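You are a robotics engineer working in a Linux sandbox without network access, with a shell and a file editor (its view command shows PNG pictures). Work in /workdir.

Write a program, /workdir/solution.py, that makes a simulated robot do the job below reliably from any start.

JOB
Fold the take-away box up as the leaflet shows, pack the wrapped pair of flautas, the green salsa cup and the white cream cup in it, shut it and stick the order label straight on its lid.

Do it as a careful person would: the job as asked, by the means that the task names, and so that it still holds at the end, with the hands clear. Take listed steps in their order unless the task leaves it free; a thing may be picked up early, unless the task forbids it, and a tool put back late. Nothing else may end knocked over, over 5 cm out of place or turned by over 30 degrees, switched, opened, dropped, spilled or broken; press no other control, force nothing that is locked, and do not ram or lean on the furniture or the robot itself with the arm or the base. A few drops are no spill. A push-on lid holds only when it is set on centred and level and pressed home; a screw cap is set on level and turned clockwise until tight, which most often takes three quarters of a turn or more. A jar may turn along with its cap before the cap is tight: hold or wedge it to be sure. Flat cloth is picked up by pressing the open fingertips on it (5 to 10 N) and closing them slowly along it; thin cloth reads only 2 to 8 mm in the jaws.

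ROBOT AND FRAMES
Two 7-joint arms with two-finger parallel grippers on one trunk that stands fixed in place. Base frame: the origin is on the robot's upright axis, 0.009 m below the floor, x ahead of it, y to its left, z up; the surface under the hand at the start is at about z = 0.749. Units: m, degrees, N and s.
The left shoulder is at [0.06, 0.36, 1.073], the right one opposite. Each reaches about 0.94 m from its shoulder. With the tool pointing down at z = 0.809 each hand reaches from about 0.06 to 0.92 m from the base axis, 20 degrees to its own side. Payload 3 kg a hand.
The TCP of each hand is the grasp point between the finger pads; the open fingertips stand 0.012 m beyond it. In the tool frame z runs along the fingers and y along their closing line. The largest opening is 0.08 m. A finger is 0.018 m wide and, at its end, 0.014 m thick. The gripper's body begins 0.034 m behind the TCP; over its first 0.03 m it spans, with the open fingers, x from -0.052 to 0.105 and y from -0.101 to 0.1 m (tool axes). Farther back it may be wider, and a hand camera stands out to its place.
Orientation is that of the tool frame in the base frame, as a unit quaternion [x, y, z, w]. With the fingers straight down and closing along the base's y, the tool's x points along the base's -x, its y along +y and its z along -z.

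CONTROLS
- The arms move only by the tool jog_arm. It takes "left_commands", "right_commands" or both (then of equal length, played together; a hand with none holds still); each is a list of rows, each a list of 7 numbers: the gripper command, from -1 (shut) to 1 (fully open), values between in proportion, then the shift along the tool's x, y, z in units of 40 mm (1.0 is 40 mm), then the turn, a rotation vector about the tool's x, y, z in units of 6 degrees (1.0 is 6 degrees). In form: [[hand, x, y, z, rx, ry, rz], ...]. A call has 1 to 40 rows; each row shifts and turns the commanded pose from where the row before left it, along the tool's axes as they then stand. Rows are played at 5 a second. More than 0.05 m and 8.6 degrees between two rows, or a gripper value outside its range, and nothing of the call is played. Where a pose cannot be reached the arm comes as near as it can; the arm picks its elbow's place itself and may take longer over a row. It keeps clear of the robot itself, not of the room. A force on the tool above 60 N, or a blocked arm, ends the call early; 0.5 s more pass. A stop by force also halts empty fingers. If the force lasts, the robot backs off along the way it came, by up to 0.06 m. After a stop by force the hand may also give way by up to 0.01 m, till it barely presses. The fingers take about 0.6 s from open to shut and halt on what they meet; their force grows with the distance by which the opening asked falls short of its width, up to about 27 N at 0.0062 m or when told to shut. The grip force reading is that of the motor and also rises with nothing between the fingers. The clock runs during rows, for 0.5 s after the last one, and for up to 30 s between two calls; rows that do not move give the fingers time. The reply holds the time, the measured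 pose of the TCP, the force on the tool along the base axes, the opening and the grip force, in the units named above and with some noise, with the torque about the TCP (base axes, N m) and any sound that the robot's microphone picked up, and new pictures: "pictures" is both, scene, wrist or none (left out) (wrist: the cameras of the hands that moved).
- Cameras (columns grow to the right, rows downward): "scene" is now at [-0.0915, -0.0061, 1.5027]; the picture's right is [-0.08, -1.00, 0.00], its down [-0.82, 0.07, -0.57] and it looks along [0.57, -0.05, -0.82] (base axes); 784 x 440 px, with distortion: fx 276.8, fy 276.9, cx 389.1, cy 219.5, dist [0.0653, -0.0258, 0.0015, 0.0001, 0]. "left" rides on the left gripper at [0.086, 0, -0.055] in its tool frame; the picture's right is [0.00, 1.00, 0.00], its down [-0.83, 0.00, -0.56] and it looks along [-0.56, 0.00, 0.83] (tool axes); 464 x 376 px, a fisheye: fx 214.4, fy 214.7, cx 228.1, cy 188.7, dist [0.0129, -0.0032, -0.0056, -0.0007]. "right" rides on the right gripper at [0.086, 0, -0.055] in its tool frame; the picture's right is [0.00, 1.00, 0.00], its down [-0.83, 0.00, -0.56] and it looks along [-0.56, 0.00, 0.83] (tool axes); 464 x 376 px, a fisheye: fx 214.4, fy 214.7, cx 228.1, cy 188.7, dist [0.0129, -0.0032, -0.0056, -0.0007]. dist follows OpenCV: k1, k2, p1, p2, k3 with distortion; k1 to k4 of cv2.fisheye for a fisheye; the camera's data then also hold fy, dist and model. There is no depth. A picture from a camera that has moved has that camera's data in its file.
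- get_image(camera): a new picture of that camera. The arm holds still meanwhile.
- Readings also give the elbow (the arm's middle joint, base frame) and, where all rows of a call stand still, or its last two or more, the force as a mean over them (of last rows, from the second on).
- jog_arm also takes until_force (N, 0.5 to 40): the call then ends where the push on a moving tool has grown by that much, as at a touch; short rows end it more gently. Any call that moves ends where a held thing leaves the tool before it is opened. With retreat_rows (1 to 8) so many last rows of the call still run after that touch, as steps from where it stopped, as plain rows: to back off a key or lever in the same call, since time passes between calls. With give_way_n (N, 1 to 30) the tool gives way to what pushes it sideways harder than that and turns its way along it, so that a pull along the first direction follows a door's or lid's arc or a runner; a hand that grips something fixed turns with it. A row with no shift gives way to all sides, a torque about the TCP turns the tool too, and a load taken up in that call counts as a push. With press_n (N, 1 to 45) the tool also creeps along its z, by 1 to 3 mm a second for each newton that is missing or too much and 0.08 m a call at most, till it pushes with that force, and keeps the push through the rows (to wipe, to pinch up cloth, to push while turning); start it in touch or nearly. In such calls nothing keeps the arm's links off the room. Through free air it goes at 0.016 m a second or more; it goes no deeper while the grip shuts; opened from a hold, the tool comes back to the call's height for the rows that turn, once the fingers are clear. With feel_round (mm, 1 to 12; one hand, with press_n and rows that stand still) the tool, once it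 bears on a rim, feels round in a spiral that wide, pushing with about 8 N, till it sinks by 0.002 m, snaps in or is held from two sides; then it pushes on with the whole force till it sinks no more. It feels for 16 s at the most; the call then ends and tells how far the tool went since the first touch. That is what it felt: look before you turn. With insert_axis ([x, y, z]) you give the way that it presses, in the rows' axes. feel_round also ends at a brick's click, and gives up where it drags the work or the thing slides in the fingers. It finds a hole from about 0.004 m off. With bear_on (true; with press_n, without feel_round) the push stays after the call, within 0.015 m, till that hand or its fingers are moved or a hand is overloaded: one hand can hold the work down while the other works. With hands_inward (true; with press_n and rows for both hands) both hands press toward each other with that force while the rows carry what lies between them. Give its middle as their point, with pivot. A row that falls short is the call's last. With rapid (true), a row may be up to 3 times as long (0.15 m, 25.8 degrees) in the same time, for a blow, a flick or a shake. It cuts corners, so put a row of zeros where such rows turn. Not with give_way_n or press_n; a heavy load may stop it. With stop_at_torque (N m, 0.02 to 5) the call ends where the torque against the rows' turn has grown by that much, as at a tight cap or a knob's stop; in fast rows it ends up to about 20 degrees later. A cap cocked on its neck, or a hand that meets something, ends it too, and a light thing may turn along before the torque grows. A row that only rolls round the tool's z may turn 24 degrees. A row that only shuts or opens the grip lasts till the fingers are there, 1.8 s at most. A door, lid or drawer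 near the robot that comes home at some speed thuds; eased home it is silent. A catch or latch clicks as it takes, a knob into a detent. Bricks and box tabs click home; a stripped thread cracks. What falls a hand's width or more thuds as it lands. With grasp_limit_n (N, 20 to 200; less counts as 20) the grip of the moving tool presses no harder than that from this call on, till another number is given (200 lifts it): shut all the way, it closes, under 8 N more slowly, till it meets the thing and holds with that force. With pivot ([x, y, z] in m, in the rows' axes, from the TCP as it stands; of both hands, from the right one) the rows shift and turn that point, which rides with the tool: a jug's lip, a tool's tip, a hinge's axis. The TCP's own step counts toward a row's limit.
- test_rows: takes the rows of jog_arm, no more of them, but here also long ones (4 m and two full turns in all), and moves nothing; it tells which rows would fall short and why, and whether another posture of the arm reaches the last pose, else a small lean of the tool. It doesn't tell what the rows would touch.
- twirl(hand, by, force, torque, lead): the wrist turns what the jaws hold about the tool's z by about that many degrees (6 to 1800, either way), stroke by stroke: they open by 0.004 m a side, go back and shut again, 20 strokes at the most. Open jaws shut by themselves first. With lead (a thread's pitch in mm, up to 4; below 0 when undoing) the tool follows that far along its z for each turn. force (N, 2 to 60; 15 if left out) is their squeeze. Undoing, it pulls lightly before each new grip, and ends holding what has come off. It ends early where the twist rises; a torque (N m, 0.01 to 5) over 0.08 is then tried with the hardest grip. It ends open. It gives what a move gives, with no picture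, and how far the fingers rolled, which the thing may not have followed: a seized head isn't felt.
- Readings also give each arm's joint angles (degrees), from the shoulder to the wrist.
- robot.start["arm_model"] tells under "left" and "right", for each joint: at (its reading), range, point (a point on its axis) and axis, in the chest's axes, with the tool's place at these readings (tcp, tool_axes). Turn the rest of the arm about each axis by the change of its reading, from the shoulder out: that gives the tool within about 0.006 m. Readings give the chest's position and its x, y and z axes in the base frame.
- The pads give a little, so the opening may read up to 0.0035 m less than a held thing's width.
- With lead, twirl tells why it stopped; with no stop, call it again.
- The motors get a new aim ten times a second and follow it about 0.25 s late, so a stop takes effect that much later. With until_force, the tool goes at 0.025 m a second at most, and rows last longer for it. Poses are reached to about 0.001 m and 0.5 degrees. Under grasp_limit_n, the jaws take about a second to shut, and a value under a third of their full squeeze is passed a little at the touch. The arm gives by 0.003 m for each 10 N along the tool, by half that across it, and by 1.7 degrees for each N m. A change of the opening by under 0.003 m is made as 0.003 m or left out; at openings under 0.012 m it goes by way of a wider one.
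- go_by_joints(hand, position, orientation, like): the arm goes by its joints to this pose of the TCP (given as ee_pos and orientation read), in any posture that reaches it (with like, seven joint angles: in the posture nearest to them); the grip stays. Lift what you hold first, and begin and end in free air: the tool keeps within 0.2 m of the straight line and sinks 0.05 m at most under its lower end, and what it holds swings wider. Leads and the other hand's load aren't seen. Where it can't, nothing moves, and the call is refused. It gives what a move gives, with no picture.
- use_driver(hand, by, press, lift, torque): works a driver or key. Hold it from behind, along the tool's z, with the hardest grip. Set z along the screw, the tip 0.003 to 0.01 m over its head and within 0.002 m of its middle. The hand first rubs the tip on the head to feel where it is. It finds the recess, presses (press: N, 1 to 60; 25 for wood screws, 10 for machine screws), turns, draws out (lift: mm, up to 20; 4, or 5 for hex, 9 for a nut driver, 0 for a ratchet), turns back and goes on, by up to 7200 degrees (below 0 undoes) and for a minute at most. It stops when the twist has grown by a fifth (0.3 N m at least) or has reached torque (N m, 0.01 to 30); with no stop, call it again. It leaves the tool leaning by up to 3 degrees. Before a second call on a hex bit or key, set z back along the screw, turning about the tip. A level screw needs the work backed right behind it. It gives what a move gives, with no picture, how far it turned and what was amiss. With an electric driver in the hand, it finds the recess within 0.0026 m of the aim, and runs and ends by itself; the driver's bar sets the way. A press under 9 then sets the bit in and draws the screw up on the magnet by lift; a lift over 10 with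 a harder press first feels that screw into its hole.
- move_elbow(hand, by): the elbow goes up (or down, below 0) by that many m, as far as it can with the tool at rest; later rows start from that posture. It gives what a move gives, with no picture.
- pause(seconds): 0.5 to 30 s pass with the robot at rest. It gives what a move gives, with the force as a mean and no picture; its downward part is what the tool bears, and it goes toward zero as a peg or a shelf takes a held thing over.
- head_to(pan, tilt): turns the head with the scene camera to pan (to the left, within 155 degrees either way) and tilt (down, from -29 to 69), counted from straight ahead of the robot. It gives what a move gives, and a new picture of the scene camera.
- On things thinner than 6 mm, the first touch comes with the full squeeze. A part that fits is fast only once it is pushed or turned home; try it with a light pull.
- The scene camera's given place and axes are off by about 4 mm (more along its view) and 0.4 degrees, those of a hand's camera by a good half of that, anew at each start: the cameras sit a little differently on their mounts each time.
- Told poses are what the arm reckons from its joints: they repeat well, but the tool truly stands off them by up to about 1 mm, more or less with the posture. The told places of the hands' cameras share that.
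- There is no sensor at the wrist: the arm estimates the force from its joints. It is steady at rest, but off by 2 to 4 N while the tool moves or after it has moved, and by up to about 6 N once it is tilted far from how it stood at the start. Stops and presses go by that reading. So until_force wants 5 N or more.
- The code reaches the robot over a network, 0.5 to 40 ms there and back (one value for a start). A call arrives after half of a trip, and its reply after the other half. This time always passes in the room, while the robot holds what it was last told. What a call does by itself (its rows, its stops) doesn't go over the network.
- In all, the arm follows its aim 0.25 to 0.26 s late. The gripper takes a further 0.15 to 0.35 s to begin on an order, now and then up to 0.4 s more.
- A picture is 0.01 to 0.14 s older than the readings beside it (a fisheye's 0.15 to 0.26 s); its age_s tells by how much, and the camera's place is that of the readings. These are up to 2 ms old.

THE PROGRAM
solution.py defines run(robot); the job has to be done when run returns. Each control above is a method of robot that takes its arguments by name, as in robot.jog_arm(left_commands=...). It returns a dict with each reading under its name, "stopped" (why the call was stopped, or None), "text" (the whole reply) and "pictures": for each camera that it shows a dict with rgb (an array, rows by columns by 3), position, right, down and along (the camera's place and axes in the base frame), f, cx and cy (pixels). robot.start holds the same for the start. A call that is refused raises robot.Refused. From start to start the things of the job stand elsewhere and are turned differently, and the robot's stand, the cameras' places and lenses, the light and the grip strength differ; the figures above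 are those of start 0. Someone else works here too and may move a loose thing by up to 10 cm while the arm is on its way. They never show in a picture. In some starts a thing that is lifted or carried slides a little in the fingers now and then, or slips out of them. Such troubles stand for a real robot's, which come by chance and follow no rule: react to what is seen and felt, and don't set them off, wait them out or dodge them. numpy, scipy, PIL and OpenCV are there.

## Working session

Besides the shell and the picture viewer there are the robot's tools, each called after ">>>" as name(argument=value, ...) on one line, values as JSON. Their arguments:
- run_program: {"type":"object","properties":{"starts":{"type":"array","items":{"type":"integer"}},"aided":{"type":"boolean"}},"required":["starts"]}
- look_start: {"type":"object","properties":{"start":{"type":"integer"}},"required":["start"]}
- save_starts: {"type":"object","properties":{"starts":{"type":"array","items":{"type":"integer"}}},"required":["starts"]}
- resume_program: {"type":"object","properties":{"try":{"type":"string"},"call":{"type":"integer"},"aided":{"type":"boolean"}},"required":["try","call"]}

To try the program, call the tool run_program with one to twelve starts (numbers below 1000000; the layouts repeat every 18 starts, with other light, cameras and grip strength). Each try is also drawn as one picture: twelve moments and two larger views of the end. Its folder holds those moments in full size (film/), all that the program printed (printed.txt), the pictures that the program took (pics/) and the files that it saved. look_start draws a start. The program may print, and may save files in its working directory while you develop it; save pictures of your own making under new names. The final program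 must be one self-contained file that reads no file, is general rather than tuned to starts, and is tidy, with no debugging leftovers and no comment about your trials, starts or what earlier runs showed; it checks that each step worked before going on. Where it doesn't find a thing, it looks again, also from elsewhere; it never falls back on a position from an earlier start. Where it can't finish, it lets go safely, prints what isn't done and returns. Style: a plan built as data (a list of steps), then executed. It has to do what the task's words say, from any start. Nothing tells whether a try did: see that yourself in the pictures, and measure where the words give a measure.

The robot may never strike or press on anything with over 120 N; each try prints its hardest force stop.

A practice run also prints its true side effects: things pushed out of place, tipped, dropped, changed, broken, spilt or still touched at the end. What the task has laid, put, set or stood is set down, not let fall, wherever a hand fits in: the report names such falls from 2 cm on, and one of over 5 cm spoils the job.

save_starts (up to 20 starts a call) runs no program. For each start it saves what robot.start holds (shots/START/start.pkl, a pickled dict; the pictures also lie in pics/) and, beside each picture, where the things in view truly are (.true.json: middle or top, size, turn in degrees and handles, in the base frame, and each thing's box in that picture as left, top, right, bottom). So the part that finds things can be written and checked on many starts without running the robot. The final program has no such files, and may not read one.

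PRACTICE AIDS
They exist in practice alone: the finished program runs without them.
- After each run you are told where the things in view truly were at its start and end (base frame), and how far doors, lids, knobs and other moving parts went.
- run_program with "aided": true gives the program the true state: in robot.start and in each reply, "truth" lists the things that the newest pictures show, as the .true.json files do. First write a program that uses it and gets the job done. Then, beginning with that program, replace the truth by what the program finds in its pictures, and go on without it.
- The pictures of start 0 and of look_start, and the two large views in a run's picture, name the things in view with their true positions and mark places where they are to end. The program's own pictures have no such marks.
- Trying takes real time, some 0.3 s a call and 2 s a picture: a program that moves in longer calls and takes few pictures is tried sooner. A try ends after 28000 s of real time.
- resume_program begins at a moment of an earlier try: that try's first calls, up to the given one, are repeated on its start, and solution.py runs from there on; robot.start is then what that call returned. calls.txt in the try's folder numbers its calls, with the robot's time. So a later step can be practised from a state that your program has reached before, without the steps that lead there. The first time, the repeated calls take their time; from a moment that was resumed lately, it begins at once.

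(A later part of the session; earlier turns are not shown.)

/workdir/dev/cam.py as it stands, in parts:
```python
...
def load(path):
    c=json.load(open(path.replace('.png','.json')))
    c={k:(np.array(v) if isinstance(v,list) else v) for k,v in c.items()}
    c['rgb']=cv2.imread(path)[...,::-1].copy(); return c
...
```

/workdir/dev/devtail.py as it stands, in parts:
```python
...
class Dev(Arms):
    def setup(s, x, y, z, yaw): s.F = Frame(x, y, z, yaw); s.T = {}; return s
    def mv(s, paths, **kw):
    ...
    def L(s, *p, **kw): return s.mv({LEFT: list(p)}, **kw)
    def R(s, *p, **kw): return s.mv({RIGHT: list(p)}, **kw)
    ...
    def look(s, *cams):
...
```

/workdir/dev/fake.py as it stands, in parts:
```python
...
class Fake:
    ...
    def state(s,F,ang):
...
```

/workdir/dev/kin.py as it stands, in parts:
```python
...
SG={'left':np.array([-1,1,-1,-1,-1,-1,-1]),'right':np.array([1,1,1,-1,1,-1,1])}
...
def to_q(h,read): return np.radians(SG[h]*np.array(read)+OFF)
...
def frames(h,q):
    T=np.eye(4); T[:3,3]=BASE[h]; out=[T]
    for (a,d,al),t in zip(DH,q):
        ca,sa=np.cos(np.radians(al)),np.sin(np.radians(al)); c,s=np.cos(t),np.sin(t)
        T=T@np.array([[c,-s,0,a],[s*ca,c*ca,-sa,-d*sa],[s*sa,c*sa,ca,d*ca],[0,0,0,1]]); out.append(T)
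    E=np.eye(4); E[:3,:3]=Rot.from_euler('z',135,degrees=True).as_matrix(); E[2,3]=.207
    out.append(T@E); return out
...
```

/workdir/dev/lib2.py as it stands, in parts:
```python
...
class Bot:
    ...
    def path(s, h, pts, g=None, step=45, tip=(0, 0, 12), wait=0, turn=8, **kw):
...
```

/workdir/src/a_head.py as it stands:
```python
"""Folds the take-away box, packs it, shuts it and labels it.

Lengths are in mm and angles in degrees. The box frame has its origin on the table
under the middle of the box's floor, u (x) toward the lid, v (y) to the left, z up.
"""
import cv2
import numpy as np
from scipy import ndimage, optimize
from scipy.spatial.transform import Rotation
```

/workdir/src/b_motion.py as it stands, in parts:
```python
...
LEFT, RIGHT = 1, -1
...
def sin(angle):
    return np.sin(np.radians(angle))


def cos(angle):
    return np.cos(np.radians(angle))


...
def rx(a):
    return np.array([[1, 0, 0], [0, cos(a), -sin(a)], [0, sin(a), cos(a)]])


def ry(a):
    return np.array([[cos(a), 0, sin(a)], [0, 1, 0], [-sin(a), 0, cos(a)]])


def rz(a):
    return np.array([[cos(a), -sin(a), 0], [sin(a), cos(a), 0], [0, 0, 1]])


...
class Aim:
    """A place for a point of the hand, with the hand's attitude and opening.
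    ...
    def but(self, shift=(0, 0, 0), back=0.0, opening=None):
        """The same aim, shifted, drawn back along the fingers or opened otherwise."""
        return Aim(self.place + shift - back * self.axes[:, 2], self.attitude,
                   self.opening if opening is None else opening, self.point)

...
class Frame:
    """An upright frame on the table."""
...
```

```bash
cd /workdir && cat dev/fake.py dev/mk.sh dev/last.sh dev/cam.py dev/mont.py
```

```text
"""Offline dry run: kinematics, clearances and a sketch. usage: fake.py START [program]"""
import sys, pickle, json, glob, os, numpy as np, cv2
sys.path.insert(0,'/workdir/dev')
from kin import frames,to_q,to_read
from scipy.spatial import cKDTree, ConvexHull
from scipy.spatial.transform import Rotation as Rot
def hull_pts(v,d=7):
    v=np.array(v,float); H=ConvexHull(v); out=[]
    for s in H.simplices:
        a,b,c=v[s]; n=int(max(np.linalg.norm(b-a),np.linalg.norm(c-a),np.linalg.norm(c-b))/d)+1
        i,j=np.meshgrid(np.arange(n+1),np.arange(n+1)); m=i+j<=n
        out.append(a+np.outer(i[m]/n,b-a)+np.outer(j[m]/n,c-a))
    p=np.vstack([v]+out); _,k=np.unique(np.round(p/(d*.7)),axis=0,return_index=True); return np.vstack([v,p[k]])
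def slab(*lv): return [(x,y,-up) for up,x0,x1,y0,y1 in lv for x in (x0,x1) for y in (y0,y1)]
def cyl(r,u0,u1): return [(r*np.cos(a),r*np.sin(a),-u) for a in np.arange(16)*np.pi/8 for u in (u0,u1)]
BLOCK_Y=float(os.environ.get('BY',35))
PARTS={'body':hull_pts(slab((46,-15,15,-98,98),(62,-21,21,-102,102),(100,-28,28,-98,98),(112,-28,28,-85,85))),
 'block':hull_pts(slab((50,-52,-28,-BLOCK_Y,BLOCK_Y),(95,-52,-28,-BLOCK_Y,BLOCK_Y))),
 'cam':hull_pts(slab((57,80,100,-15,15),(75,70,110,-15,15),(95,80,100,-15,15))),
 'stalk':hull_pts(slab((76,70,80,-10,10),(90,70,80,-10,10),(98,25,30,-10,10),(112,25,30,-10,10))),
 'wrist':hull_pts(cyl(44,112,200),10)}
FINGER=hull_pts(slab((0,-9,9,0,13.5),(37,-10,10,0,25),(50,-10,10,0,25)),3)
def hand_parts(w):
    return dict(PARTS,fA=FINGER+[0,w/2,0],fB=FINGER*[1,-1,1]-[0,w/2,0])
def capsules(h,T):
    P=lambda k,*p:T[k][:3,:3]@np.array(p,float)+1000*T[k][:3,3]
    pr=(0,-60,-120) if h=='right' else (60,0,-120)
    return {'up':(P(3,0,0,-316),P(3,0,0,-70),62),'elb':(P(4,0,0,-60),P(4,0,0,60),60),'fore':(P(5,0,0,-340),P(5,0,0,-210),58),
      'fore2':(P(5,0,60,-200),P(5,0,90,-30),36),'w5':(P(5,0,0,0),P(5,0,82,0),48),'w7':(P(7,0,0,-42),P(7,0,0,60),46),'knob':(P(8,0,0,-120),P(8,*pr),28)}
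def cap_pts(c):
    return {k:(a+np.linspace(0,1,12)[:,None]*(b-a),r) for k,(a,b,r) in c.items()}
class Fake:
    fake=True
    class Refused(Exception): pass
    def __init__(s,n,prog=None):
        s.start=pickle.load(open(f'/workdir/shots/{n%18}/start.pkl','rb')); s.prog=prog
        s.q={h:to_q(h,s.start[h+'_joint angles']) for h in ('left','right')}; s.home={h:s.q[h].copy() for h in s.q}
        s.lim={h:np.sort(np.stack([to_q(h,np.array(s.start['arm_model'][h]['range'])[:,k]) for k in (0,1)]),0) for h in s.q}
        s.cmd={h:(np.array(s.start[h+'_ee_pos']),Rot.from_quat(s.start[h+'_orientation']).as_matrix()) for h in s.q}
        s.w={h:80. for h in s.q}; s.t=0; s.box=None; s.ang={}; s.snaps=[]; s.n=0; s.quiet=False; s.worst={}
        th={}
        for f in glob.glob(f'/workdir/shots/{n%18}/pics/*.true.json'):
            for t in json.load(open(f))['things']: th[t['name']]=t
        s.th=th; s.start['truth']=list(th.values()); s.z=1000*th['take-away box']['foot_top_z'][0]
        def blk(c,yaw,size,z0,z1):
            v=np.array([(a*size[0]/2,b*size[1]/2,z) for a in (-1,1) for b in (-1,1) for z in (z0,z1)])
            return hull_pts(v)@Rot.from_euler('z',yaw,degrees=True).as_matrix().T+[c[0],c[1],s.z]
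        l=th['order label']; a=np.radians(l['yaw']+90)
        s.obs={'feeder':blk(1000*np.array(l['centre'][:2])+28*np.array([np.cos(a),np.sin(a)]),l['yaw'],(120,120),0,75)}
        s.obs['food']=np.vstack([blk(1000*np.array(th[k]['centre']),th[k]['yaw'],1000*np.array(th[k]['size']),8,34) for k in ('wrapped pair of flautas','green salsa cup','white cream cup')])
        s.tree={k:cKDTree(v) for k,v in s.obs.items()}
    def ik(s,h,p,R):
        q=s.q[h].copy(); lo,hi=s.lim[h]+np.radians([[2],[-2]])
        for it in range(40):
            T=frames(h,q); e=np.r_[p-T[8][:3,3],.3*Rot.from_matrix(R@T[8][:3,:3].T).as_rotvec()]
            if it>1 and np.linalg.norm(e)<2e-5: break
            J=np.array([np.r_[np.cross(T[i][:3,2],T[8][:3,3]-T[i][:3,3]),.3*T[i][:3,2]] for i in range(1,8)]).T
            W=np.diag(np.clip(np.minimum(q-lo,hi-q)/.3,.02,1))
            Ji=W@J.T@np.linalg.inv(J@W@J.T+1e-5*np.eye(6))
            q=np.clip(q+Ji@e+(np.eye(7)-Ji@J)@((s.home[h]-q)*[1,1,1,1,.3,.3,.1])*(.05 if it==0 else 0),lo,hi)
        s.q[h]=q; return np.linalg.norm(e)*1000
    def geo(s,h):
        T=frames(h,s.q[h]); R=T[8][:3,:3]; p=1000*T[8][:3,3]+12*R[:,2]
        g={k:(v@R.T+p,0) for k,v in hand_parts(s.w[h]).items()}; g.update(cap_pts(capsules(h,T))); return g
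    def clear(s,m):
        G={h:s.geo(h) for h in s.q}
        def upd(k,d,what):
            if k not in m or d<m[k][0]: m[k]=(d,what)
        Rt={k:(cKDTree(p),r,p.mean(0),np.linalg.norm(p-p.mean(0),axis=1).max()) for k,(p,r) in G['right'].items()}
        for k,(p,r) in G['left'].items():
            c=p.mean(0); rad=np.linalg.norm(p-c,axis=1).max()
            for k2,(t,r2,c2,rad2) in Rt.items():
                if np.linalg.norm(c-c2)-rad-rad2-r-r2<60: upd('arms',t.query(p,distance_upper_bound=200)[0].min()-r-r2,k+'/'+k2)
        for h in G:
            for k,(p,r) in G[h].items():
                if k[0]!='f' or k[1]=='o': upd('table',p[:,2].min()-r-s.z,h[0]+k)
                upd('platform',np.hypot(np.maximum(p[:,0]-167,0),np.maximum(p[:,2]-740,0)).min()-r,h[0]+k)
                if p[:,2].min()-r-s.z<110:
                    for o,t in s.tree.items(): upd(o,t.query(p,distance_upper_bound=100)[0].min()-r,h[0]+k)
            d=np.degrees(np.minimum(s.q[h]-s.lim[h][0],s.lim[h][1]-s.q[h])); upd('joint',d.min(),h[0]+str(d.argmin()+1))
    def jog_arm(s,left_commands=None,right_commands=None,**kw):
        C={h:c for h,c in (('left',left_commands),('right',right_commands)) if c}; m={}; s.n+=1; err=0
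        for i in range(len(list(C.values())[0])):
            for h,c in C.items():
                r=np.array(c[i]); p,R=s.cmd[h]; assert np.linalg.norm(r[1:4])<=1.25 and abs(r[0])<=1
                s.cmd[h]=(p+R@r[1:4]*.04,R@Rot.from_rotvec(np.radians(6*r[4:])).as_matrix()); s.w[h]=40*(r[0]+1)
                err=max(err,s.ik(h,*s.cmd[h]))
            s.t+=.2; s.clear(m)
        s.t+=.5; lim=dict(arms=40,table=8,feeder=20,food=15,joint=12,platform=20)
        bad={k:v for k,v in m.items() if v[0]<lim[k]}
        if err>1: bad['IK']=(-err,'')
        for k,v in bad.items():
            if k not in s.worst or v[0]<s.worst[k][0]: s.worst[k]=(round(v[0]),v[1],s.n)
        return s.reply(' '.join('%s:%.0f(%s)'%(k,*v) for k,v in bad.items()))
    def reply(s,text=''):
        r={'t':s.t,'stopped':None,'text':text,'pictures':{}}
        for h in s.q:
            r.update({h+'_ee_pos':s.cmd[h][0],h+'_orientation':Rot.from_matrix(s.cmd[h][1]).as_quat(),h+'_force':[0,0,0],h+'_grasp_force':0,h+'_gripper_width':s.w[h]/1000,h+'_joint angles':to_read(h,s.q[h]).round()})
        return r
    def get_image(s,camera): return s.reply()
    def pause(s,seconds): s.t+=seconds; return s.reply()
    def state(s,F,ang):
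        s.ang.update(ang); out={k:F.to_base(v) for k,v in s.prog['folded'](s.ang).items()}; G={h:s.geo(h) for h in s.q}; o=[]
        for k,v in out.items():
            n=np.cross(v[1]-v[0],v[-1]-v[0]); n/=np.linalg.norm(n); t=cKDTree(hull_pts(np.vstack([v+n*1.3,v-n*1.3]),4))
            for h in G:
                for p,(pts,r) in G[h].items():
                    d=t.query(pts,distance_upper_bound=100)[0].min()-r
                    if d<(3 if p in('fA','fB') else 9): o.append('%s%s-%s:%.0f'%(h[0],p,k,d))
        s.prog['log']('   #%d near'%len(s.snaps),', '.join(o)); s.snaps.append((F,out,G))
    def draw(s,idx,path='/workdir/tmp/m.png'):
        rows=[]
        for i in idx:
            F,out,G=s.snaps[i]; row=[]
            for ax,ay,oy in (((0,-1,0),(0,0,-1),400),((1,0,0),(0,0,-1),400),((0,-1,0),(-1,0,0),280)):
                sc=.7; im=np.full((int(440*sc),int(640*sc),3),255,np.uint8)
                pr=lambda P:((F.from_base(P)@np.array([ax,ay]).T+[320,oy])*sc).round().astype(np.int32)
                def poly(P,col,r=0,a=.25):
                    q=pr(P)
                    if r: q=np.vstack([q+(sc*r*np.array([np.cos(t),np.sin(t)])).astype(np.int32) for t in np.arange(16)*np.pi/8])
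                    q=cv2.convexHull(q); l=im.copy(); cv2.fillPoly(l,[q],col); cv2.addWeighted(l,a,im,1-a,0,im); cv2.polylines(im,[q],True,col,1,cv2.LINE_AA)
                for v in s.obs.values(): poly(v,(90,90,90))
                for h,col in (('left',(200,60,0)),('right',(0,0,220))):
                    for p,r in G[h].values(): poly(p,col,r,.1 if r else .2)
                for v in out.values(): poly(v,(0,140,0),0,.15)
                if ay[2]: cv2.line(im,(0,int(oy*sc)),(999,int(oy*sc)),(0,0,0))
                cv2.putText(im,str(i),(3,15),0,.5,(0,0,0)); im[:,-1]=0; row.append(im)
            rows.append(np.hstack(row))
        cv2.imwrite(path,np.vstack(rows))
if __name__=='__main__':
    os.chdir('/workdir/tmp'); prog={}; exec(open('/workdir/solution.py').read(),prog)
    f=Fake(int(sys.argv[1]),prog); prog['run'](f)
    import re
    print(re.sub(r' d\[[^]]*\] e\S+| F\[[^]]*\]','',open('log.txt').read()))
    if len(sys.argv)>2: f.draw([int(a) for a in sys.argv[2:]])
#!/bin/bash
# usage: mk.sh < experiment   (src parts + dev tail + stdin)
cd /workdir; cat src/a_head.py src/b_motion.py src/c_box.py dev/devtail.py - > solution.py
for d in $(ls -d /workdir/runs/* | tail -${1:-1}); do echo $d; cat $d/log.txt | tr '\n' '~' | sed 's/~      / /g' | tr '~' '\n' | tr -s ' ' | sed 's/\. / /g; s/\.\]/]/g; s/\[ /[/g'; tail -5 $d/printed.txt; done; date
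import numpy as np, cv2, json
def load(path):
    c=json.load(open(path.replace('.png','.json')))
    c={k:(np.array(v) if isinstance(v,list) else v) for k,v in c.items()}
    c['rgb']=cv2.imread(path)[...,::-1].copy(); return c
def project(c,P):
    d=np.asarray(P,float)-c['position']
    x,y,z=d@c['right'],d@c['down'],d@c['along']
    k=c['dist']
    if c['model']=='fisheye':
        r=np.hypot(x,y)+1e-12; t=np.arctan2(r,z); t2=t*t
        s=t*(1+t2*(k[0]+t2*(k[1]+t2*(k[2]+t2*k[3]))))/r
        a,b=x*s,y*s
    else:
        z=np.maximum(z,1e-3);x,y=x/z,y/z; r2=x*x+y*y; s=1+r2*(k[0]+r2*(k[1]+r2*k[4]))
        a=x*s+2*k[2]*x*y+k[3]*(r2+2*x*x); b=y*s+k[2]*(r2+2*y*y)+2*k[3]*x*y
    return np.stack([c['f']*a+c['cx'],c['fy']*b+c['cy']],-1)
def rect(c,o,ax,ay,xr,yr,res):
    xs=np.arange(xr[0],xr[1],res); ys=np.arange(yr[0],yr[1],res)
    X,Y=np.meshgrid(xs,ys)
    P=np.array(o)+X[...,None]*np.array(ax)+Y[...,None]*np.array(ay)
    uv=project(c,P).astype(np.float32)
    return cv2.remap(c['rgb'],uv[...,0],uv[...,1],cv2.INTER_CUBIC)
import sys, cv2, numpy as np
def mont(files, out, cols=2, sc=1.0):
    ims=[]
    for f in files:
        im=cv2.imread(f)
        if 'scene' not in f and 'film' not in f: im=im[::-1,::-1].copy()
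        im=cv2.resize(im,None,fx=sc,fy=sc,interpolation=cv2.INTER_CUBIC)
        cv2.putText(im,f.split('/')[-1],(5,18),0,0.6,(0,255,255),2)
        ims.append(im)
    h=max(i.shape[0] for i in ims); w=max(i.shape[1] for i in ims)
    rows=-(-len(ims)//cols)
    g=np.zeros((rows*h,cols*w,3),np.uint8)
    for k,im in enumerate(ims): g[k//cols*h:k//cols*h+im.shape[0],k%cols*w:k%cols*w+im.shape[1]]=im
    cv2.imwrite(out,g)
if __name__=='__main__':
    mont(sys.argv[3:],'/workdir/tmp/m.png',int(sys.argv[1]),float(sys.argv[2]))
```

View /workdir/start0/pics/000_scene.png

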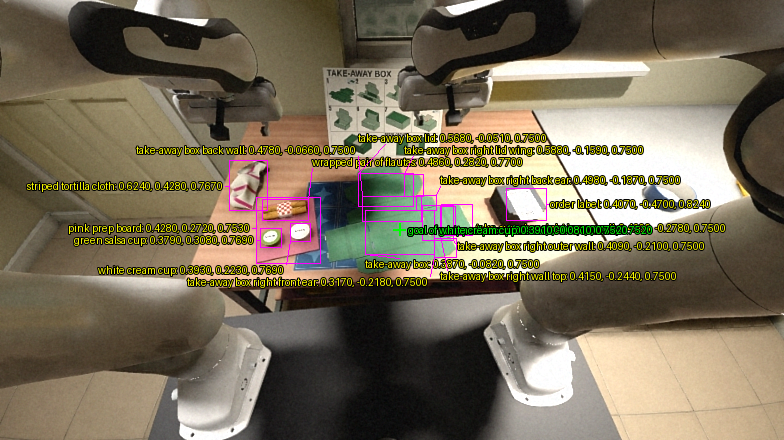

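```bash
cd /workdir && ls runs/022_start0 runs/022_start0/film && bash dev/last.sh && cat runs/022_start0/joints.txt | awk '{print}' | cut -c1-250 | tail -8
```

```text
runs/022_start0:
calls.txt
film
film.png
joints.txt
log.txt
pics
printed.txt
solution.py

runs/022_start0/film:
00_0s.png
01_7s.png
02_7s.png
03_14s.png
04_14s.png
05_20s.png
06_20s.png
07_25s.png
08_25s.png
09_30s.png
10_30s.png
11_32s.png
/workdir/runs/022_start0
t4 L [137.5 141.5 8.8] d[-0.7 -0.3 -0.2] e0.2 w0.0 F[0.7 -1.1 1.6] ; R [137.5 -141.5 8.8] d[0.1 0.2 0 ] e0.2 w0.0 F[-0.7 0.9 1.6] 
t5 L [133.5 130.5 -1.2] d[0.1 0.3 1.5] e0.2 w0.0 F[0.6 3.5 7.2] ; R [133.5 -130.5 -1.2] d[0.6 -0.7 1 ] e0.2 w0.0 F[0.7 -3.8 5.4] box [0 0 1] y0 t0 
t8 L [133.5 130.5 -1.2] d[0.3 0.6 1.6] e0.3 w0.0 F[3.1 5.5 7.3] ; R [133.5 -130.5 -1.2] d[0.7 -0.3 1 ] e0.4 w0.0 F[3.2 1.1 5 ] 
t10 L [136.5 138.5 108.8] d[-0.5 -0.1 -1 ] e0.4 w0.0 F[0.6 -0.2 -0.2] ; R [136.5 -138.5 108.8] d[0.2 -0.5 -0.5] e0.2 w0.0 F[-1.1 -0.3 2.1] box [-0.6 2 1 ] y-0 t0 
t14 R [95 -38 10.6] d[-0 0.4 -0.6] e0.3 w79.9 F[0.4 -1.7 2 ] ; L [-130.5 65 31.3] d[-1.2 -0.8 0.1] e0.3 w79.9 F[0.5 1.2 0.8] 
t14 R [95 -38 -4.4] d[-0.4 0 6.8] e0.4 w79.9 F[-7.2 -1.2 24.1] 
t16 L [-123 65 1.3] d[-1.1 -0.6 -0.8] e0.3 w79.9 F[-2 0.2 0.8] 
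t17 L [-122.9 65 7.7] d[-0.8 -0.4 -0.3] e0.2 w79.9 F[-0.8 1.4 0.1] box [0.4 2 3 ] y-0 t2 BW=2
t18 L [-122.3 65 17.4] d[-0.9 -0.7 0.3] e0.3 w79.9 F[-1.4 2.5 0.9] box [1.4 3.1 6 ] y-0 t5 BW=4.5 FW=1.1 LOW=0.6 ROW=0.8
t19 L [-120.2 65 33.3] d[-0.7 -0.2 0.3] e0.2 w79.9 F[-1.2 1.6 0 ] box [2.4 3.1 11 ] y-0 t9 BW=8.9 FW=2.8 LOW=1.1 ROW=1.3
t20 L [-111.9 65 64.4] d[-1.1 -0.4 -0.6] e0.3 w79.9 F[0.7 1.9 -0.7] box [4.4 3.2 20 ] y-0 t18 BW=17.8 FW=4.9 LOW=1.1 ROW=1.3
t20 L [-98.3 65 93.5] d[-1.1 0.5 -0.7] e0.2 w79.9 F[-0.2 1.7 1.6] box [8.3 3.4 30 ] y-0 t28 BW=27.5 FW=5.3 LOW=1.1 ROW=1.3
t21 L [-75.6 65 124.8] d[-0.8 -0.1 -0.9] e0.2 w79.9 F[-1.9 1 0.1] box [16.4 2.8 41 ] y-0 t40 BW=39.3 FW=5.3 LOW=1.1 ROW=1.4
t22 L [-34.3 65 133.2] d[-0.7 -0.2 -0.5] e0.2 w79.9 F[-0.4 0.9 1 ] 
t24 L [-34.3 65 133.2] d[-1.2 -0.1 -0.3] e0.4 w3.0 F[-0.4 1.1 1.1] box [26.4 3.2 50 ] y-0 t52 BW=52.1 FW=1.8 LOW=1.1 ROW=1.4
t25 L [-15 65 145.2] d[-1.6 -0.4 -0.1] e0.5 w3.0 F[-3.7 0.4 4.5] box [32.4 3.5 55 ] y-0 t60 BW=59.5 FW=2.9 LOW=1.1 ROW=1.4
t26 L [-32 65 134.8] d[-1.5 -0 -0.3] e0.3 w3.0 F[-0.5 -0.4 1.8] box [26.4 3.2 51 ] y-0 t53 BW=52.7 FW=2.6 LOW=1.1 ROW=1.4
t28 R [155 -188 102.6] d[-0 0.4 -0.8] e0.2 w79.9 F[1.1 -2 1.4] 
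t29 L [-53.9 65 114.3] d[-0.8 -0.5 -0.1] e0.7 w3.0 F[-0 0.3 2.9] box [16.3 3.8 40 ] y-0 t39 FW=16.8 LOW=1 ROW=0.9
t29 L [-61.9 65 99.1] d[-0.4 0.3 -0 ] e0.6 w3.0 F[-0.3 0.1 4.1] box [10.3 3.5 32 ] y-0 t29 FW=33.9 LOW=1 ROW=0.9
t30 L [-66.4 65 81.4] d[0.2 -0.2 -0.3] e0.6 w3.0 F[0.5 -0.3 3.4] box [6.4 3.3 22 ] y-0 t19 FW=51.2 LOW=1 ROW=0.8
t31 L [-66.6 65 62.1] d[-0.7 -0.2 -0.4] e0.4 w3.0 F[0.1 -0.7 2.7] box [2.4 3.1 11 ] y-0 t9 BW=21.2 FW=69.7 LOW=1
t32 L [-61.5 65 41.3] d[-0.1 -0.2 1.8] e0.4 w3.0 F[0.4 -0.7 9.4] box [1.3 4.1 1 ] y-0 t0 BW=21.1 FW=89 LOW=0.7
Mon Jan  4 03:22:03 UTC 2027
1 [np.float64(310.4359867808964), np.float64(-26.826736106600258), np.float64(889.1040912465911)] [0.7227568332315452, 0.6277887846049935, 0.04198587412963333, 0.28590380954940786] [54.8, 2.7, -5.3, 146.3, -115.6, 5.1, 65.8]
1 [np.float64(294.2419543622013), np.float64(-25.718203099208694), np.float64(878.8524334490452)] [0.717139855909183, 0.6091187897471305, 0.08401638479270768, 0.3280639787143823] [57.5, 1.6, -1.6, 149.3, -123.3, 15.5, 76.5]
-1 [np.float64(460.3922366291895), np.float64(-284.3234194453079), np.float64(856.3669077748649)] [0.021994293221267572, 0.9447548679135388, 0.008997665408700369, -0.3269151765161135] [13.9, 18.8, -6.3, 125.5, 8.5, 73.8, 4.6]
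1 [np.float64(272.7656335757221), np.float64(-25.139813128553293), np.float64(858.3731765648461)] [0.719637034650944, 0.615689462979141, 0.07196370346509438, 0.31284221089686876] [58.4, 3.9, 0.0, 149.8, -124.4, 16.0, 80.8]
1 [np.float64(264.6525043851101), np.float64(-24.026042306942717), np.float64(842.919648291681)] [0.722803062994346, 0.6338273055856368, 0.02799237311734674, 0.27392536550546454] [56.6, 7.5, 0.0, 146.9, -128.3, 9.2, 85.8]
1 [np.float64(260.0724015581396), np.float64(-24.251859871502518), np.float64(824.7972622491362)] [0.7242183847694764, 0.6491957620378318, -0.014004222909906988, 0.23206997964988746] [52.6, 12.6, 2.4, 142.6, -135.2, 2.8, 93.4]
1 [np.float64(258.2077208143914), np.float64(-24.1919130995784), np.float64(805.1022520292269)] [0.7220848499550975, 0.6640780337537184, -0.0640075213256596, 0.18302150629055794] [42.0, 19.1, 11.5, 137.0, -145.3, -3.1, 103.0]
1 [np.float64(262.96107980985744), np.float64(-24.37797047785839), np.float64(786.4150162621966)] [0.7142679007035676, 0.6782543931050685, -0.12304615096153897, 0.1210454005394001] [30.7, 27.7, 18.6, 130.6, -147.6, -10.5, 102.0]
```

View /workdir/runs/022_start0/film.png

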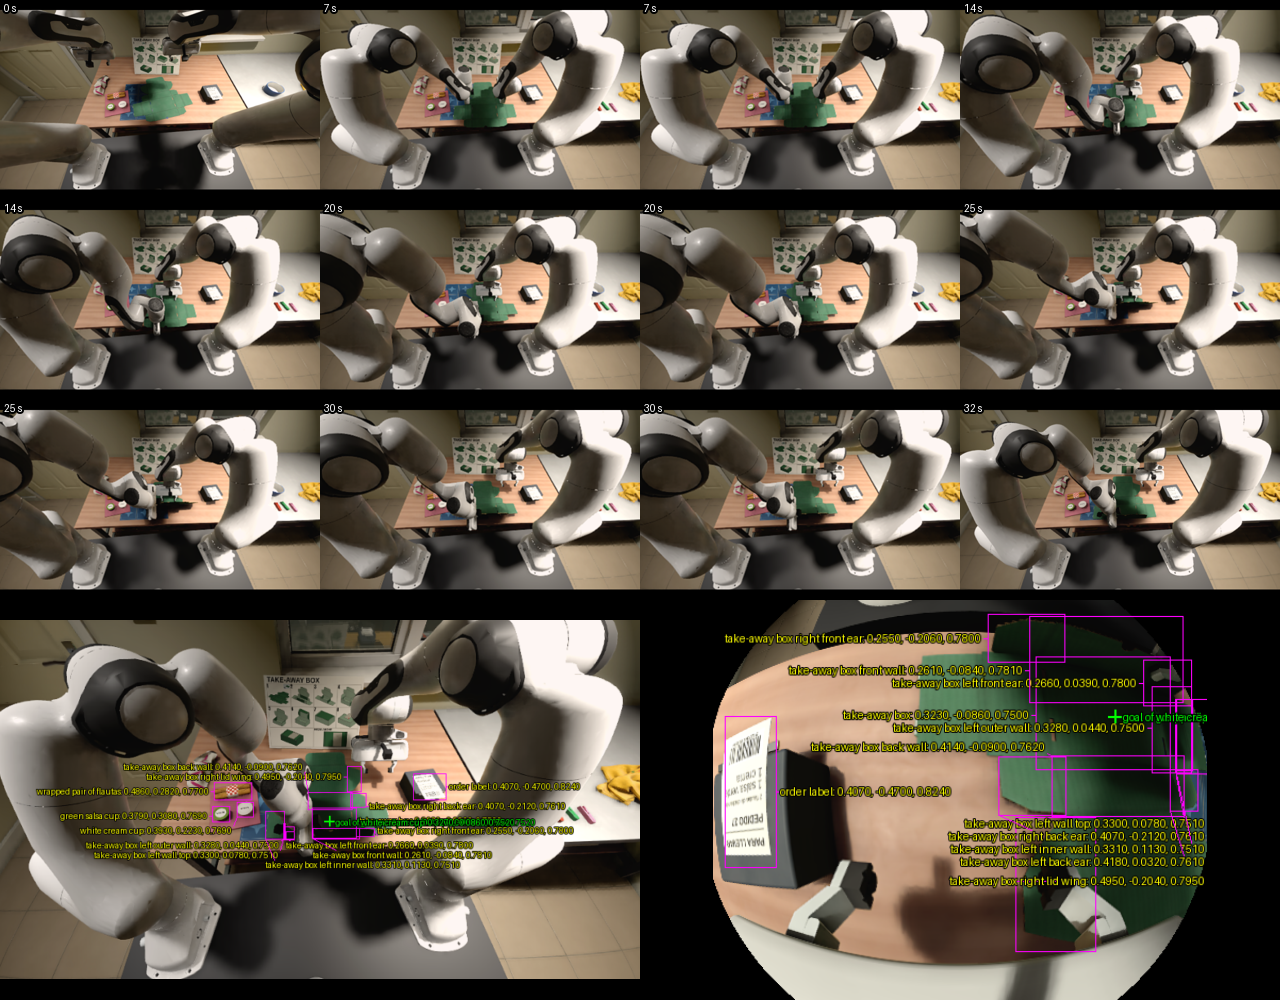

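```bash
cd /workdir
dev/mk.sh <<'E'
def main(robot):
    B = Dev(robot).setup(322.5, -86, 749, -2.7)
    def wall(al, w=0): return Aim((-61.5 - 40 * cos(al), 61, 2.3 + 40 * sin(al)), ry(al - 90) @ rx(-20) @ rz(-90), w, (0, 0, -6))
    if hasattr(robot, 'fake'): B.mv({LEFT: [wall(90)], RIGHT: [Aim((155, -188, 103), ry(38), 80)]})
    B.F = Frame(362, -86, 749, 0)
    B.L(wall(90), speed=80); B.look('left', 'right')
    B.L(wall(65), speed=80); B.L(wall(65, 60), wait=2)
    side = Aim((0, 212, 2.6), rz(-90), 80)
    B.L(wall(65, 60).but((0, 0, 60)), side.but((0, 0, 80)), side.but((0, 0, 8))); B.L(side.but((0, 0, -7)), speed=40); B.look('left', 'right')
    def push(th, r, v, d, lean): return Aim((61.5 + r * cos(th) + d * sin(th), v, 1.3 + r * sin(th) - d * cos(th)), rx(lean) @ rz(90))
    pre = push(21, 140, -160, 28, 35)
    B.R(pre.but((0, 0, 60)), pre); B.state(front=45, back=21)
    arc = [(21, 140, -132, 28, 35), (40, 130, -126, 27, 55), (65, 120, -118, 28, 60), (90, 120, -112, 24, 60), (120, 120, -112, 16, 55), (145, 120, -105, 14, 45), (160, 115, -90, 10, 30), (170, 100, -70, 6, 15), (176, 70, -60, 3, 10)]
    for a in arc[:6]:
        B.R(push(*a), speed=120); B.look('right'); B.state(back=a[0])
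    B.R(*[push(*a) for a in arc[4:0:-1]], speed=120); B.look('right')
    B.R(*[push(*a) for a in arc[2:7]], speed=150); B.look('right'); B.state(back=160)
    B.R(*[push(*a) for a in arc[5:0:-1]], speed=120); B.look('right')
    B.R(*[push(*a) for a in arc[2:8]], speed=150); B.look('right'); B.state(back=170, front=25)
    B.R(push(*arc[8]), speed=60); B.look('right')
    B.R(*[push(*a) for a in arc[7:0:-1]], speed=120); B.look('right', 'left')
E
python dev/fake.py 0 0 4 6 | cut -c1-200
```

```text
t3 L [-61.5  61.   42.3] w0.0 ; R [ 155. -188.  103.] w80.0 
t4 L [-61.5  61.   42.3] w0.0 
       
t5 L [-78.4  61.   38.6] w0.0 joint:2(l5)
t6 L [-78.4  61.   38.6] w60.0 joint:4(l5)
t8 L [  0.  212.   10.6] w80.0 joint:2(l7) IK:-18()
t9 L [  0.  212.   -4.4] w80.0 joint:7(l7)
       
t13 R [ 202.2 -160.    25.3] w0.0 joint:8(l7)
   #0 near lfA-left inner:1, lfB-left inner:1
t14 R [ 202.2 -132.    25.3] w0.0 joint:8(l7)
       
   #1 near lfA-left inner:1, lfB-left inner:1, rfA-right wing:1, rfB-right wing:1
t15 R [ 178.4 -126.    64.2] w0.0 joint:8(l7)
       
   #2 near lfA-left inner:1, lfB-left inner:1, rfA-right wing:0
t16 R [ 137.6 -118.    98.2] w0.0 joint:8(l7)
       
   #3 near lfA-left inner:1, lfB-left inner:1, rblock-right wing:8, rfA-right wing:1
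t17 R [  85.5 -112.   121.3] w0.0 joint:8(l7)
       
   #4 near lw5-tuck:9, lfA-left inner:1, lfB-left inner:1, rbody-right wing:4, rfA-right wing:0
t18 R [  15.4 -112.   113.2] w0.0 joint:8(l7)
       
   #5 near lw5-tuck:-20, lfA-left inner:1, lfB-left inner:1, rfA-right wing:1
t19 R [ -28.8 -105.    81.6] w0.0 joint:7(r4)
       
   #6 near lfA-left inner:1, lfB-left inner:1, rfA-right wing:2
t22 R [ 178.4 -126.    64.2] w0.0 joint:8(l7)
       
t25 R [-43.1 -90.   50. ] w0.0 joint:7(r4)
       
   #7 near lfA-left inner:1, lfB-left inner:1, rfA-right wing:1
t28 R [ 178.4 -126.    64.2] w0.0 joint:7(r4)
       
t31 R [-35.9 -70.   24.6] w0.0 joint:7(r4) arms:27(w5/w5)
       
   #8 near rfA-lid:1, rfB-lid:3, lfA-left inner:1, lfB-left inner:1
t32 R [ -8.1 -60.    9.2] w0.0 arms:-4(w5/w5) joint:8(l7)
       
t36 R [ 178.4 -126.    64.2] w0.0 arms:10(w5/w5) joint:7(r4)
       
```

View /workdir/tmp/m.png

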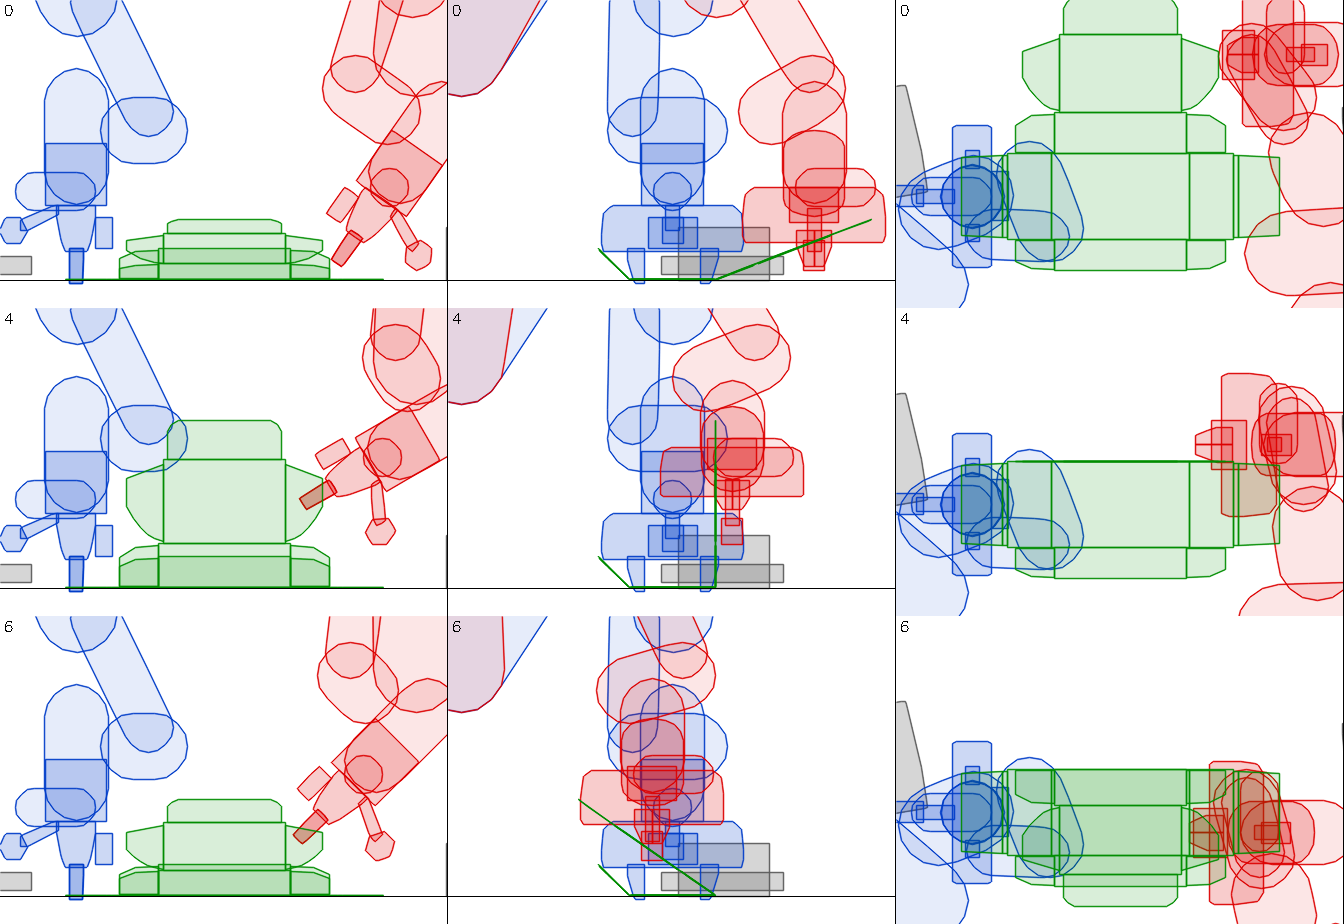

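```bash
cd /workdir && cat dev/kin.py && sed 's/np.float64(\([^)]*\))/\1/g' runs/022_start0/joints.txt | python -c "
import sys,re,numpy as np
for l in sys.stdin:
    v=[float(x) for x in re.findall(r'-?[\d.]+(?:e-?\d+)?',l)]
    print(int(v[0]),np.round(v[1:4]).astype(int),v[8:])
"; python -c "
import pickle;s=pickle.load(open('shots/0/start.pkl','rb'));print(s['arm_model']['left']['range'],s['arm_model']['right']['range']);print(s['arm_model']['left'])"
```

```text
import numpy as np, pickle, cv2
from scipy.spatial.transform import Rotation as Rot
from scipy.spatial import ConvexHull
# Franka modified DH
DH=[(0,.333,0),(0,0,-90),(0,.316,90),(.0825,0,90),(-.0825,.384,-90),(0,0,90),(.088,0,90)]
BASE={'left':np.array([.06,.36,.74]),'right':np.array([.06,-.36,.74])}
SG={'left':np.array([-1,1,-1,-1,-1,-1,-1]),'right':np.array([1,1,1,-1,1,-1,1])}
OFF=np.array([0,0,0,0,0,180,45.])
def to_q(h,read): return np.radians(SG[h]*np.array(read)+OFF)
def to_read(h,q): return (np.degrees(q)-OFF)*SG[h]
def frames(h,q):
    T=np.eye(4); T[:3,3]=BASE[h]; out=[T]
    for (a,d,al),t in zip(DH,q):
        ca,sa=np.cos(np.radians(al)),np.sin(np.radians(al)); c,s=np.cos(t),np.sin(t)
        T=T@np.array([[c,-s,0,a],[s*ca,c*ca,-sa,-d*sa],[s*sa,c*sa,ca,d*ca],[0,0,0,1]]); out.append(T)
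    E=np.eye(4); E[:3,:3]=Rot.from_euler('z',135,degrees=True).as_matrix(); E[2,3]=.207
    out.append(T@E); return out
if __name__=='__main__':
  np.set_printoptions(precision=4,suppress=True)
  for i in (0,3):
    s=pickle.load(open(f'/workdir/shots/{i}/start.pkl','rb'))
    for h in BASE:
        T=frames(h,to_q(h,s['arm_model'][h]['at']))
        print(h,T[-1][:3,3],s[h+'_ee_pos'],Rot.from_matrix(T[-1][:3,:3]).as_quat(),T[4][:3,3],s[h+'_elbow'],s['arm_model'][h]['range'][6])
  for h,r in (('left',[3.2, 36.9, 24.7, 125.3, 51.1, 18.2, -122.3]),('right',[79.6, 29.8, -24.3, 140.4, 44.8, 16.8, 20.5])):
        T=frames(h,to_q(h,r)); print(T[-1][:3,3],Rot.from_matrix(T[-1][:3,:3]).as_quat())
1 [498  80 758] [19.2, 29.6, 11.3, 130.8, -15.5, 20.9, -37.0]
-1 [ 546 -199  758] [14.3, 28.2, 3.4, 132.7, -5.1, 19.4, -77.6]
1 [497  69 749] [20.9, 31.3, 10.6, 129.6, -16.0, 20.4, -35.2]
-1 [ 541 -189  749] [15.6, 29.4, 3.2, 132.8, -5.4, 18.0, -76.0]
1 [461  35 749] [23.4, 30.8, 12.9, 131.1, -19.8, 19.8, -39.2]
-1 [ 449 -227  749] [17.2, 21.2, 1.0, 151.4, -2.8, 7.1, -66.5]
1 [464  42 857] [15.9, 14.9, 21.5, 134.6, -9.9, 32.0, -47.3]
-1 [ 452 -235  857] [13.7, 0.3, 4.0, 154.5, 0.1, 25.1, -69.8]
-1 [ 408 -132  765] [23.8, 30.0, 2.4, 125.7, 18.8, 60.2, 14.2]
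1 [234 -22 777] [47.2, 17.4, 12.7, 149.0, -55.5, 14.5, 20.7]
-1 [ 407 -132  757] [23.7, 31.1, 2.5, 125.4, 18.9, 59.4, 13.9]
1 [242 -22 746] [50.3, 23.8, 7.6, 145.3, -64.2, 12.2, 27.6]
1 [242 -22 758] [56.5, 21.2, 3.8, 145.4, -73.5, 15.6, 38.9]
1 [242 -22 775] [61.9, 17.8, 2.7, 146.4, -82.7, 23.0, 51.0]
1 [242 -22 797] [66.1, 14.0, 4.0, 148.1, -86.3, 32.9, 58.0]
1 [249 -23 830] [65.0, 7.7, 3.1, 151.4, -98.5, 30.4, 65.6]
1 [263 -24 859] [62.3, 2.5, 1.4, 152.8, -110.9, 25.0, 71.3]
1 [286 -27 889] [58.8, -0.9, -1.5, 151.1, -118.9, 16.8, 72.8]
1 [293 -26 877] [58.4, 1.6, -1.6, 149.8, -123.2, 17.3, 76.9]
1 [292 -26 877] [58.4, 1.5, -1.6, 149.9, -123.1, 17.3, 76.6]
1 [310 -27 889] [54.8, 2.7, -5.3, 146.3, -115.6, 5.1, 65.8]
1 [294 -26 879] [57.5, 1.6, -1.6, 149.3, -123.3, 15.5, 76.5]
-1 [ 460 -284  856] [13.9, 18.8, -6.3, 125.5, 8.5, 73.8, 4.6]
1 [273 -25 858] [58.4, 3.9, 0.0, 149.8, -124.4, 16.0, 80.8]
1 [265 -24 843] [56.6, 7.5, 0.0, 146.9, -128.3, 9.2, 85.8]
1 [260 -24 825] [52.6, 12.6, 2.4, 142.6, -135.2, 2.8, 93.4]
1 [258 -24 805] [42.0, 19.1, 11.5, 137.0, -145.3, -3.1, 103.0]
1 [263 -24 786] [30.7, 27.7, 18.6, 130.6, -147.6, -10.5, 102.0]
[[-164.0, 164.0], [-99.0, 99.0], [-164.0, 164.0], [6.0, 174.0], [-164.0, 164.0], [-33.0, 179.0], [-209.0, 119.0]] [[-164.0, 164.0], [-99.0, 99.0], [-164.0, 164.0], [6.0, 174.0], [-164.0, 164.0], [-33.0, 179.0], [-209.0, 119.0]]
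{'at': [1.16, -19.49, 8.1, 139.02, 3.02, 60.28, 7.2], 'range': [[-164.0, 164.0], [-99.0, 99.0], [-164.0, 164.0], [6.0, 174.0], [-164.0, 164.0], [-33.0, 179.0], [-209.0, 119.0]], 'point': [[0.06, 0.36, 0.0], [0.06, 0.36, 0.0], [-0.0454, 0.3621, 0.2979], [0.0313, 0.3489, 0.3251], [0.4022, 0.2972, 0.2066], [0.4022, 0.2972, 0.2066], [0.4896, 0.2861, 0.0997]], 'axis': [[0.0, 0.0, -1.0], [0.0202, 0.9998, 0.0], [0.3336, -0.0067, -0.9427], [0.1528, 0.9871, 0.047], [-0.8619, 0.1098, 0.4951], [0.1271, 0.9919, 0.0013], [-0.0009, -0.0012, 1.0]], 'slides': [False, False, False, False, False, False, False], 'tcp': [0.4897, 0.2863, -0.0003], 'tool_axes': [[-1.0, 0.0018, -0.0009], [0.0018, 1.0, 0.0012], [0.0009, 0.0012, -1.0]]}
```

```bash
cd /workdir && cat > dev/fitnull.py <<'E'
import sys,re,os,numpy as np
sys.path.insert(0,'/workdir/dev')
import fake
from kin import *
from scipy.spatial.transform import Rotation as Rot
np.set_printoptions(precision=1,suppress=True,linewidth=200)
os.chdir('/workdir/tmp')
def record(run,start):
    prog={}; exec(open(f'/workdir/runs/{run}/solution.py').read(),prog)
    f=fake.Fake(start,prog); tr={'left':[],'right':[]}
    def ik(h,p,R): tr[h].append((p,R,f.n)); return 0
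    f.ik=ik; f.clear=lambda m:None; f.state=lambda *a:None; prog['run'](f)
    real={'left':[],'right':[]}
    for l in open(f'/workdir/runs/{run}/joints.txt'):
        v=[float(x) for x in re.findall(r'-?[\d.]+(?:e-?\d+)?',l.replace('np.float64',''))]
        real['left' if v[0]>0 else 'right'].append(v[8:])
    return f,tr,real
f,tr,real=record('022_start0',0)
def jac(T): return np.array([np.r_[np.cross(T[i][:3,2],T[8][:3,3]-T[i][:3,3]),.3*T[i][:3,2]] for i in range(1,8)]).T
for h in tr:
    q=f.home[h].copy(); k=0; rows=0
    for i,(p,R,n) in enumerate(tr[h]):
        for it in range(30):
            T=frames(h,q); e=np.r_[p-T[8][:3,3],.3*Rot.from_matrix(R@T[8][:3,:3].T).as_rotvec()]
            J=jac(T); q=q+np.linalg.pinv(J)@e*(.3 if it<6 else 1)
            if np.linalg.norm(e)<1e-6: break
        rows+=1
        if i==len(tr[h])-1 or tr[h][i+1][2]!=n:
            qr=to_q(h,real[h][k]); N=np.linalg.svd(J)[2][-1]; N*=np.sign((N*SG[h])[0])
            print(h[0],rows,'null err %.1f'%np.degrees((qr-q)@N),'home pull %.1f'%np.degrees((f.home[h]-qr)@N),'N',np.round(N*SG[h],2).tolist(),np.array(real[h][k]).round()); q=qr; k+=1; rows=0
E
python dev/fitnull.py
```

```text
l 15 null err -0.3 home pull -15.2 N [0.51, -0.06, -0.44, 0.03, 0.6, -0.07, -0.43] [ 19.  30.  11. 131. -16.  21. -37.]
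l 4 null err -0.0 home pull -15.3 N [0.49, -0.06, -0.42, 0.03, 0.62, -0.07, -0.44] [ 21.  31.  11. 130. -16.  20. -35.]
l 10 null err -0.2 home pull -15.0 N [0.49, -0.07, -0.42, 0.04, 0.61, -0.09, -0.44] [ 23.  31.  13. 131. -20.  20. -39.]
l 1 null err 2.5 home pull -17.5 N [0.49, -0.07, -0.42, 0.04, 0.61, -0.09, -0.44] [ 16.  15.  22. 135. -10.  32. -47.]
l 7 null err -3.3 home pull -4.0 N [0.66, -0.07, -0.63, 0.01, 0.33, -0.03, -0.23] [ 47.  17.  13. 149. -56.  14.  21.]
l 15 null err 16.2 home pull -11.2 N [0.65, -0.1, -0.61, 0.05, 0.33, -0.19, -0.21] [ 50.  24.   8. 145. -64.  12.  28.]
l 5 null err -0.7 home pull -8.0 N [0.63, -0.05, -0.58, 0.06, 0.38, -0.21, -0.25] [ 56.  21.   4. 145. -74.  16.  39.]
l 1 null err -1.1 home pull -23.8 N [0.67, -0.02, -0.65, 0.03, 0.25, -0.21, -0.14] [ 62.  18.   3. 146. -83.  23.  51.]
l 2 null err -0.7 home pull -37.9 N [0.69, -0.01, -0.68, 0.01, 0.14, -0.19, -0.04] [ 66.  14.   4. 148. -86.  33.  58.]
l 2 null err -0.9 home pull -42.5 N [0.7, -0.01, -0.69, 0.0, 0.09, -0.15, -0.01] [ 65.   8.   3. 151. -98.  30.  66.]
l 2 null err -0.5 home pull -49.0 N [0.71, -0.0, -0.7, -0.0, 0.02, -0.08, 0.02] [  62.    2.    1.  153. -111.   25.   71.]
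l 2 null err -0.2 home pull -49.7 N [0.71, 0.0, -0.71, -0.0, -0.0, -0.03, 0.02] [  59.   -1.   -2.  151. -119.   17.   73.]
l 2 null err -0.3 home pull -45.4 N [0.71, -0.0, -0.71, 0.0, 0.0, 0.01, -0.01] [  58.    2.   -2.  150. -123.   17.   77.]
l 1 null err -0.0 home pull -50.4 N [0.71, 0.0, -0.71, -0.0, -0.01, -0.01, 0.02] [  58.    2.   -2.  150. -123.   17.   77.]
l 3 null err -0.0 home pull -50.4 N [0.71, 0.0, -0.71, -0.0, -0.01, -0.01, 0.02] [  55.    3.   -5.  146. -116.    5.   66.]
l 1 null err -0.3 home pull -55.0 N [0.71, 0.01, -0.7, -0.01, -0.03, -0.03, 0.05] [  58.    2.   -2.  149. -123.   16.   76.]
l 1 null err -0.4 home pull -49.7 N [0.71, 0.0, -0.71, -0.0, -0.01, -0.02, 0.02] [  58.    4.    0.  150. -124.   16.   81.]
l 2 null err -0.6 home pull -55.2 N [0.71, 0.0, -0.7, -0.01, -0.03, -0.04, 0.06] [  57.    8.    0.  147. -128.    9.   86.]
l 1 null err -1.9 home pull -72.1 N [0.7, 0.01, -0.68, -0.03, -0.1, -0.07, 0.16] [  53.   13.    2.  143. -135.    3.   93.]
l 1 null err -3.8 home pull -114.9 N [0.63, 0.01, -0.57, -0.08, -0.3, -0.1, 0.42] [  42.   19.   12.  137. -145.   -3.  103.]
l 1 null err -3.3 home pull -167.0 N [0.33, 0.0, -0.2, -0.11, -0.57, -0.07, 0.72] [  31.   28.   19.  131. -148.  -10.  102.]Traceback (most recent call last):
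  File "/workdir/dev/fitnull.py", line 29, in <module>
    qr=to_q(h,real[h][k]); N=np.linalg.svd(J)[2][-1]; N*=np.sign((N*SG[h])[0])
              ~~~~~~~^^^
IndexError: list index out of range
```

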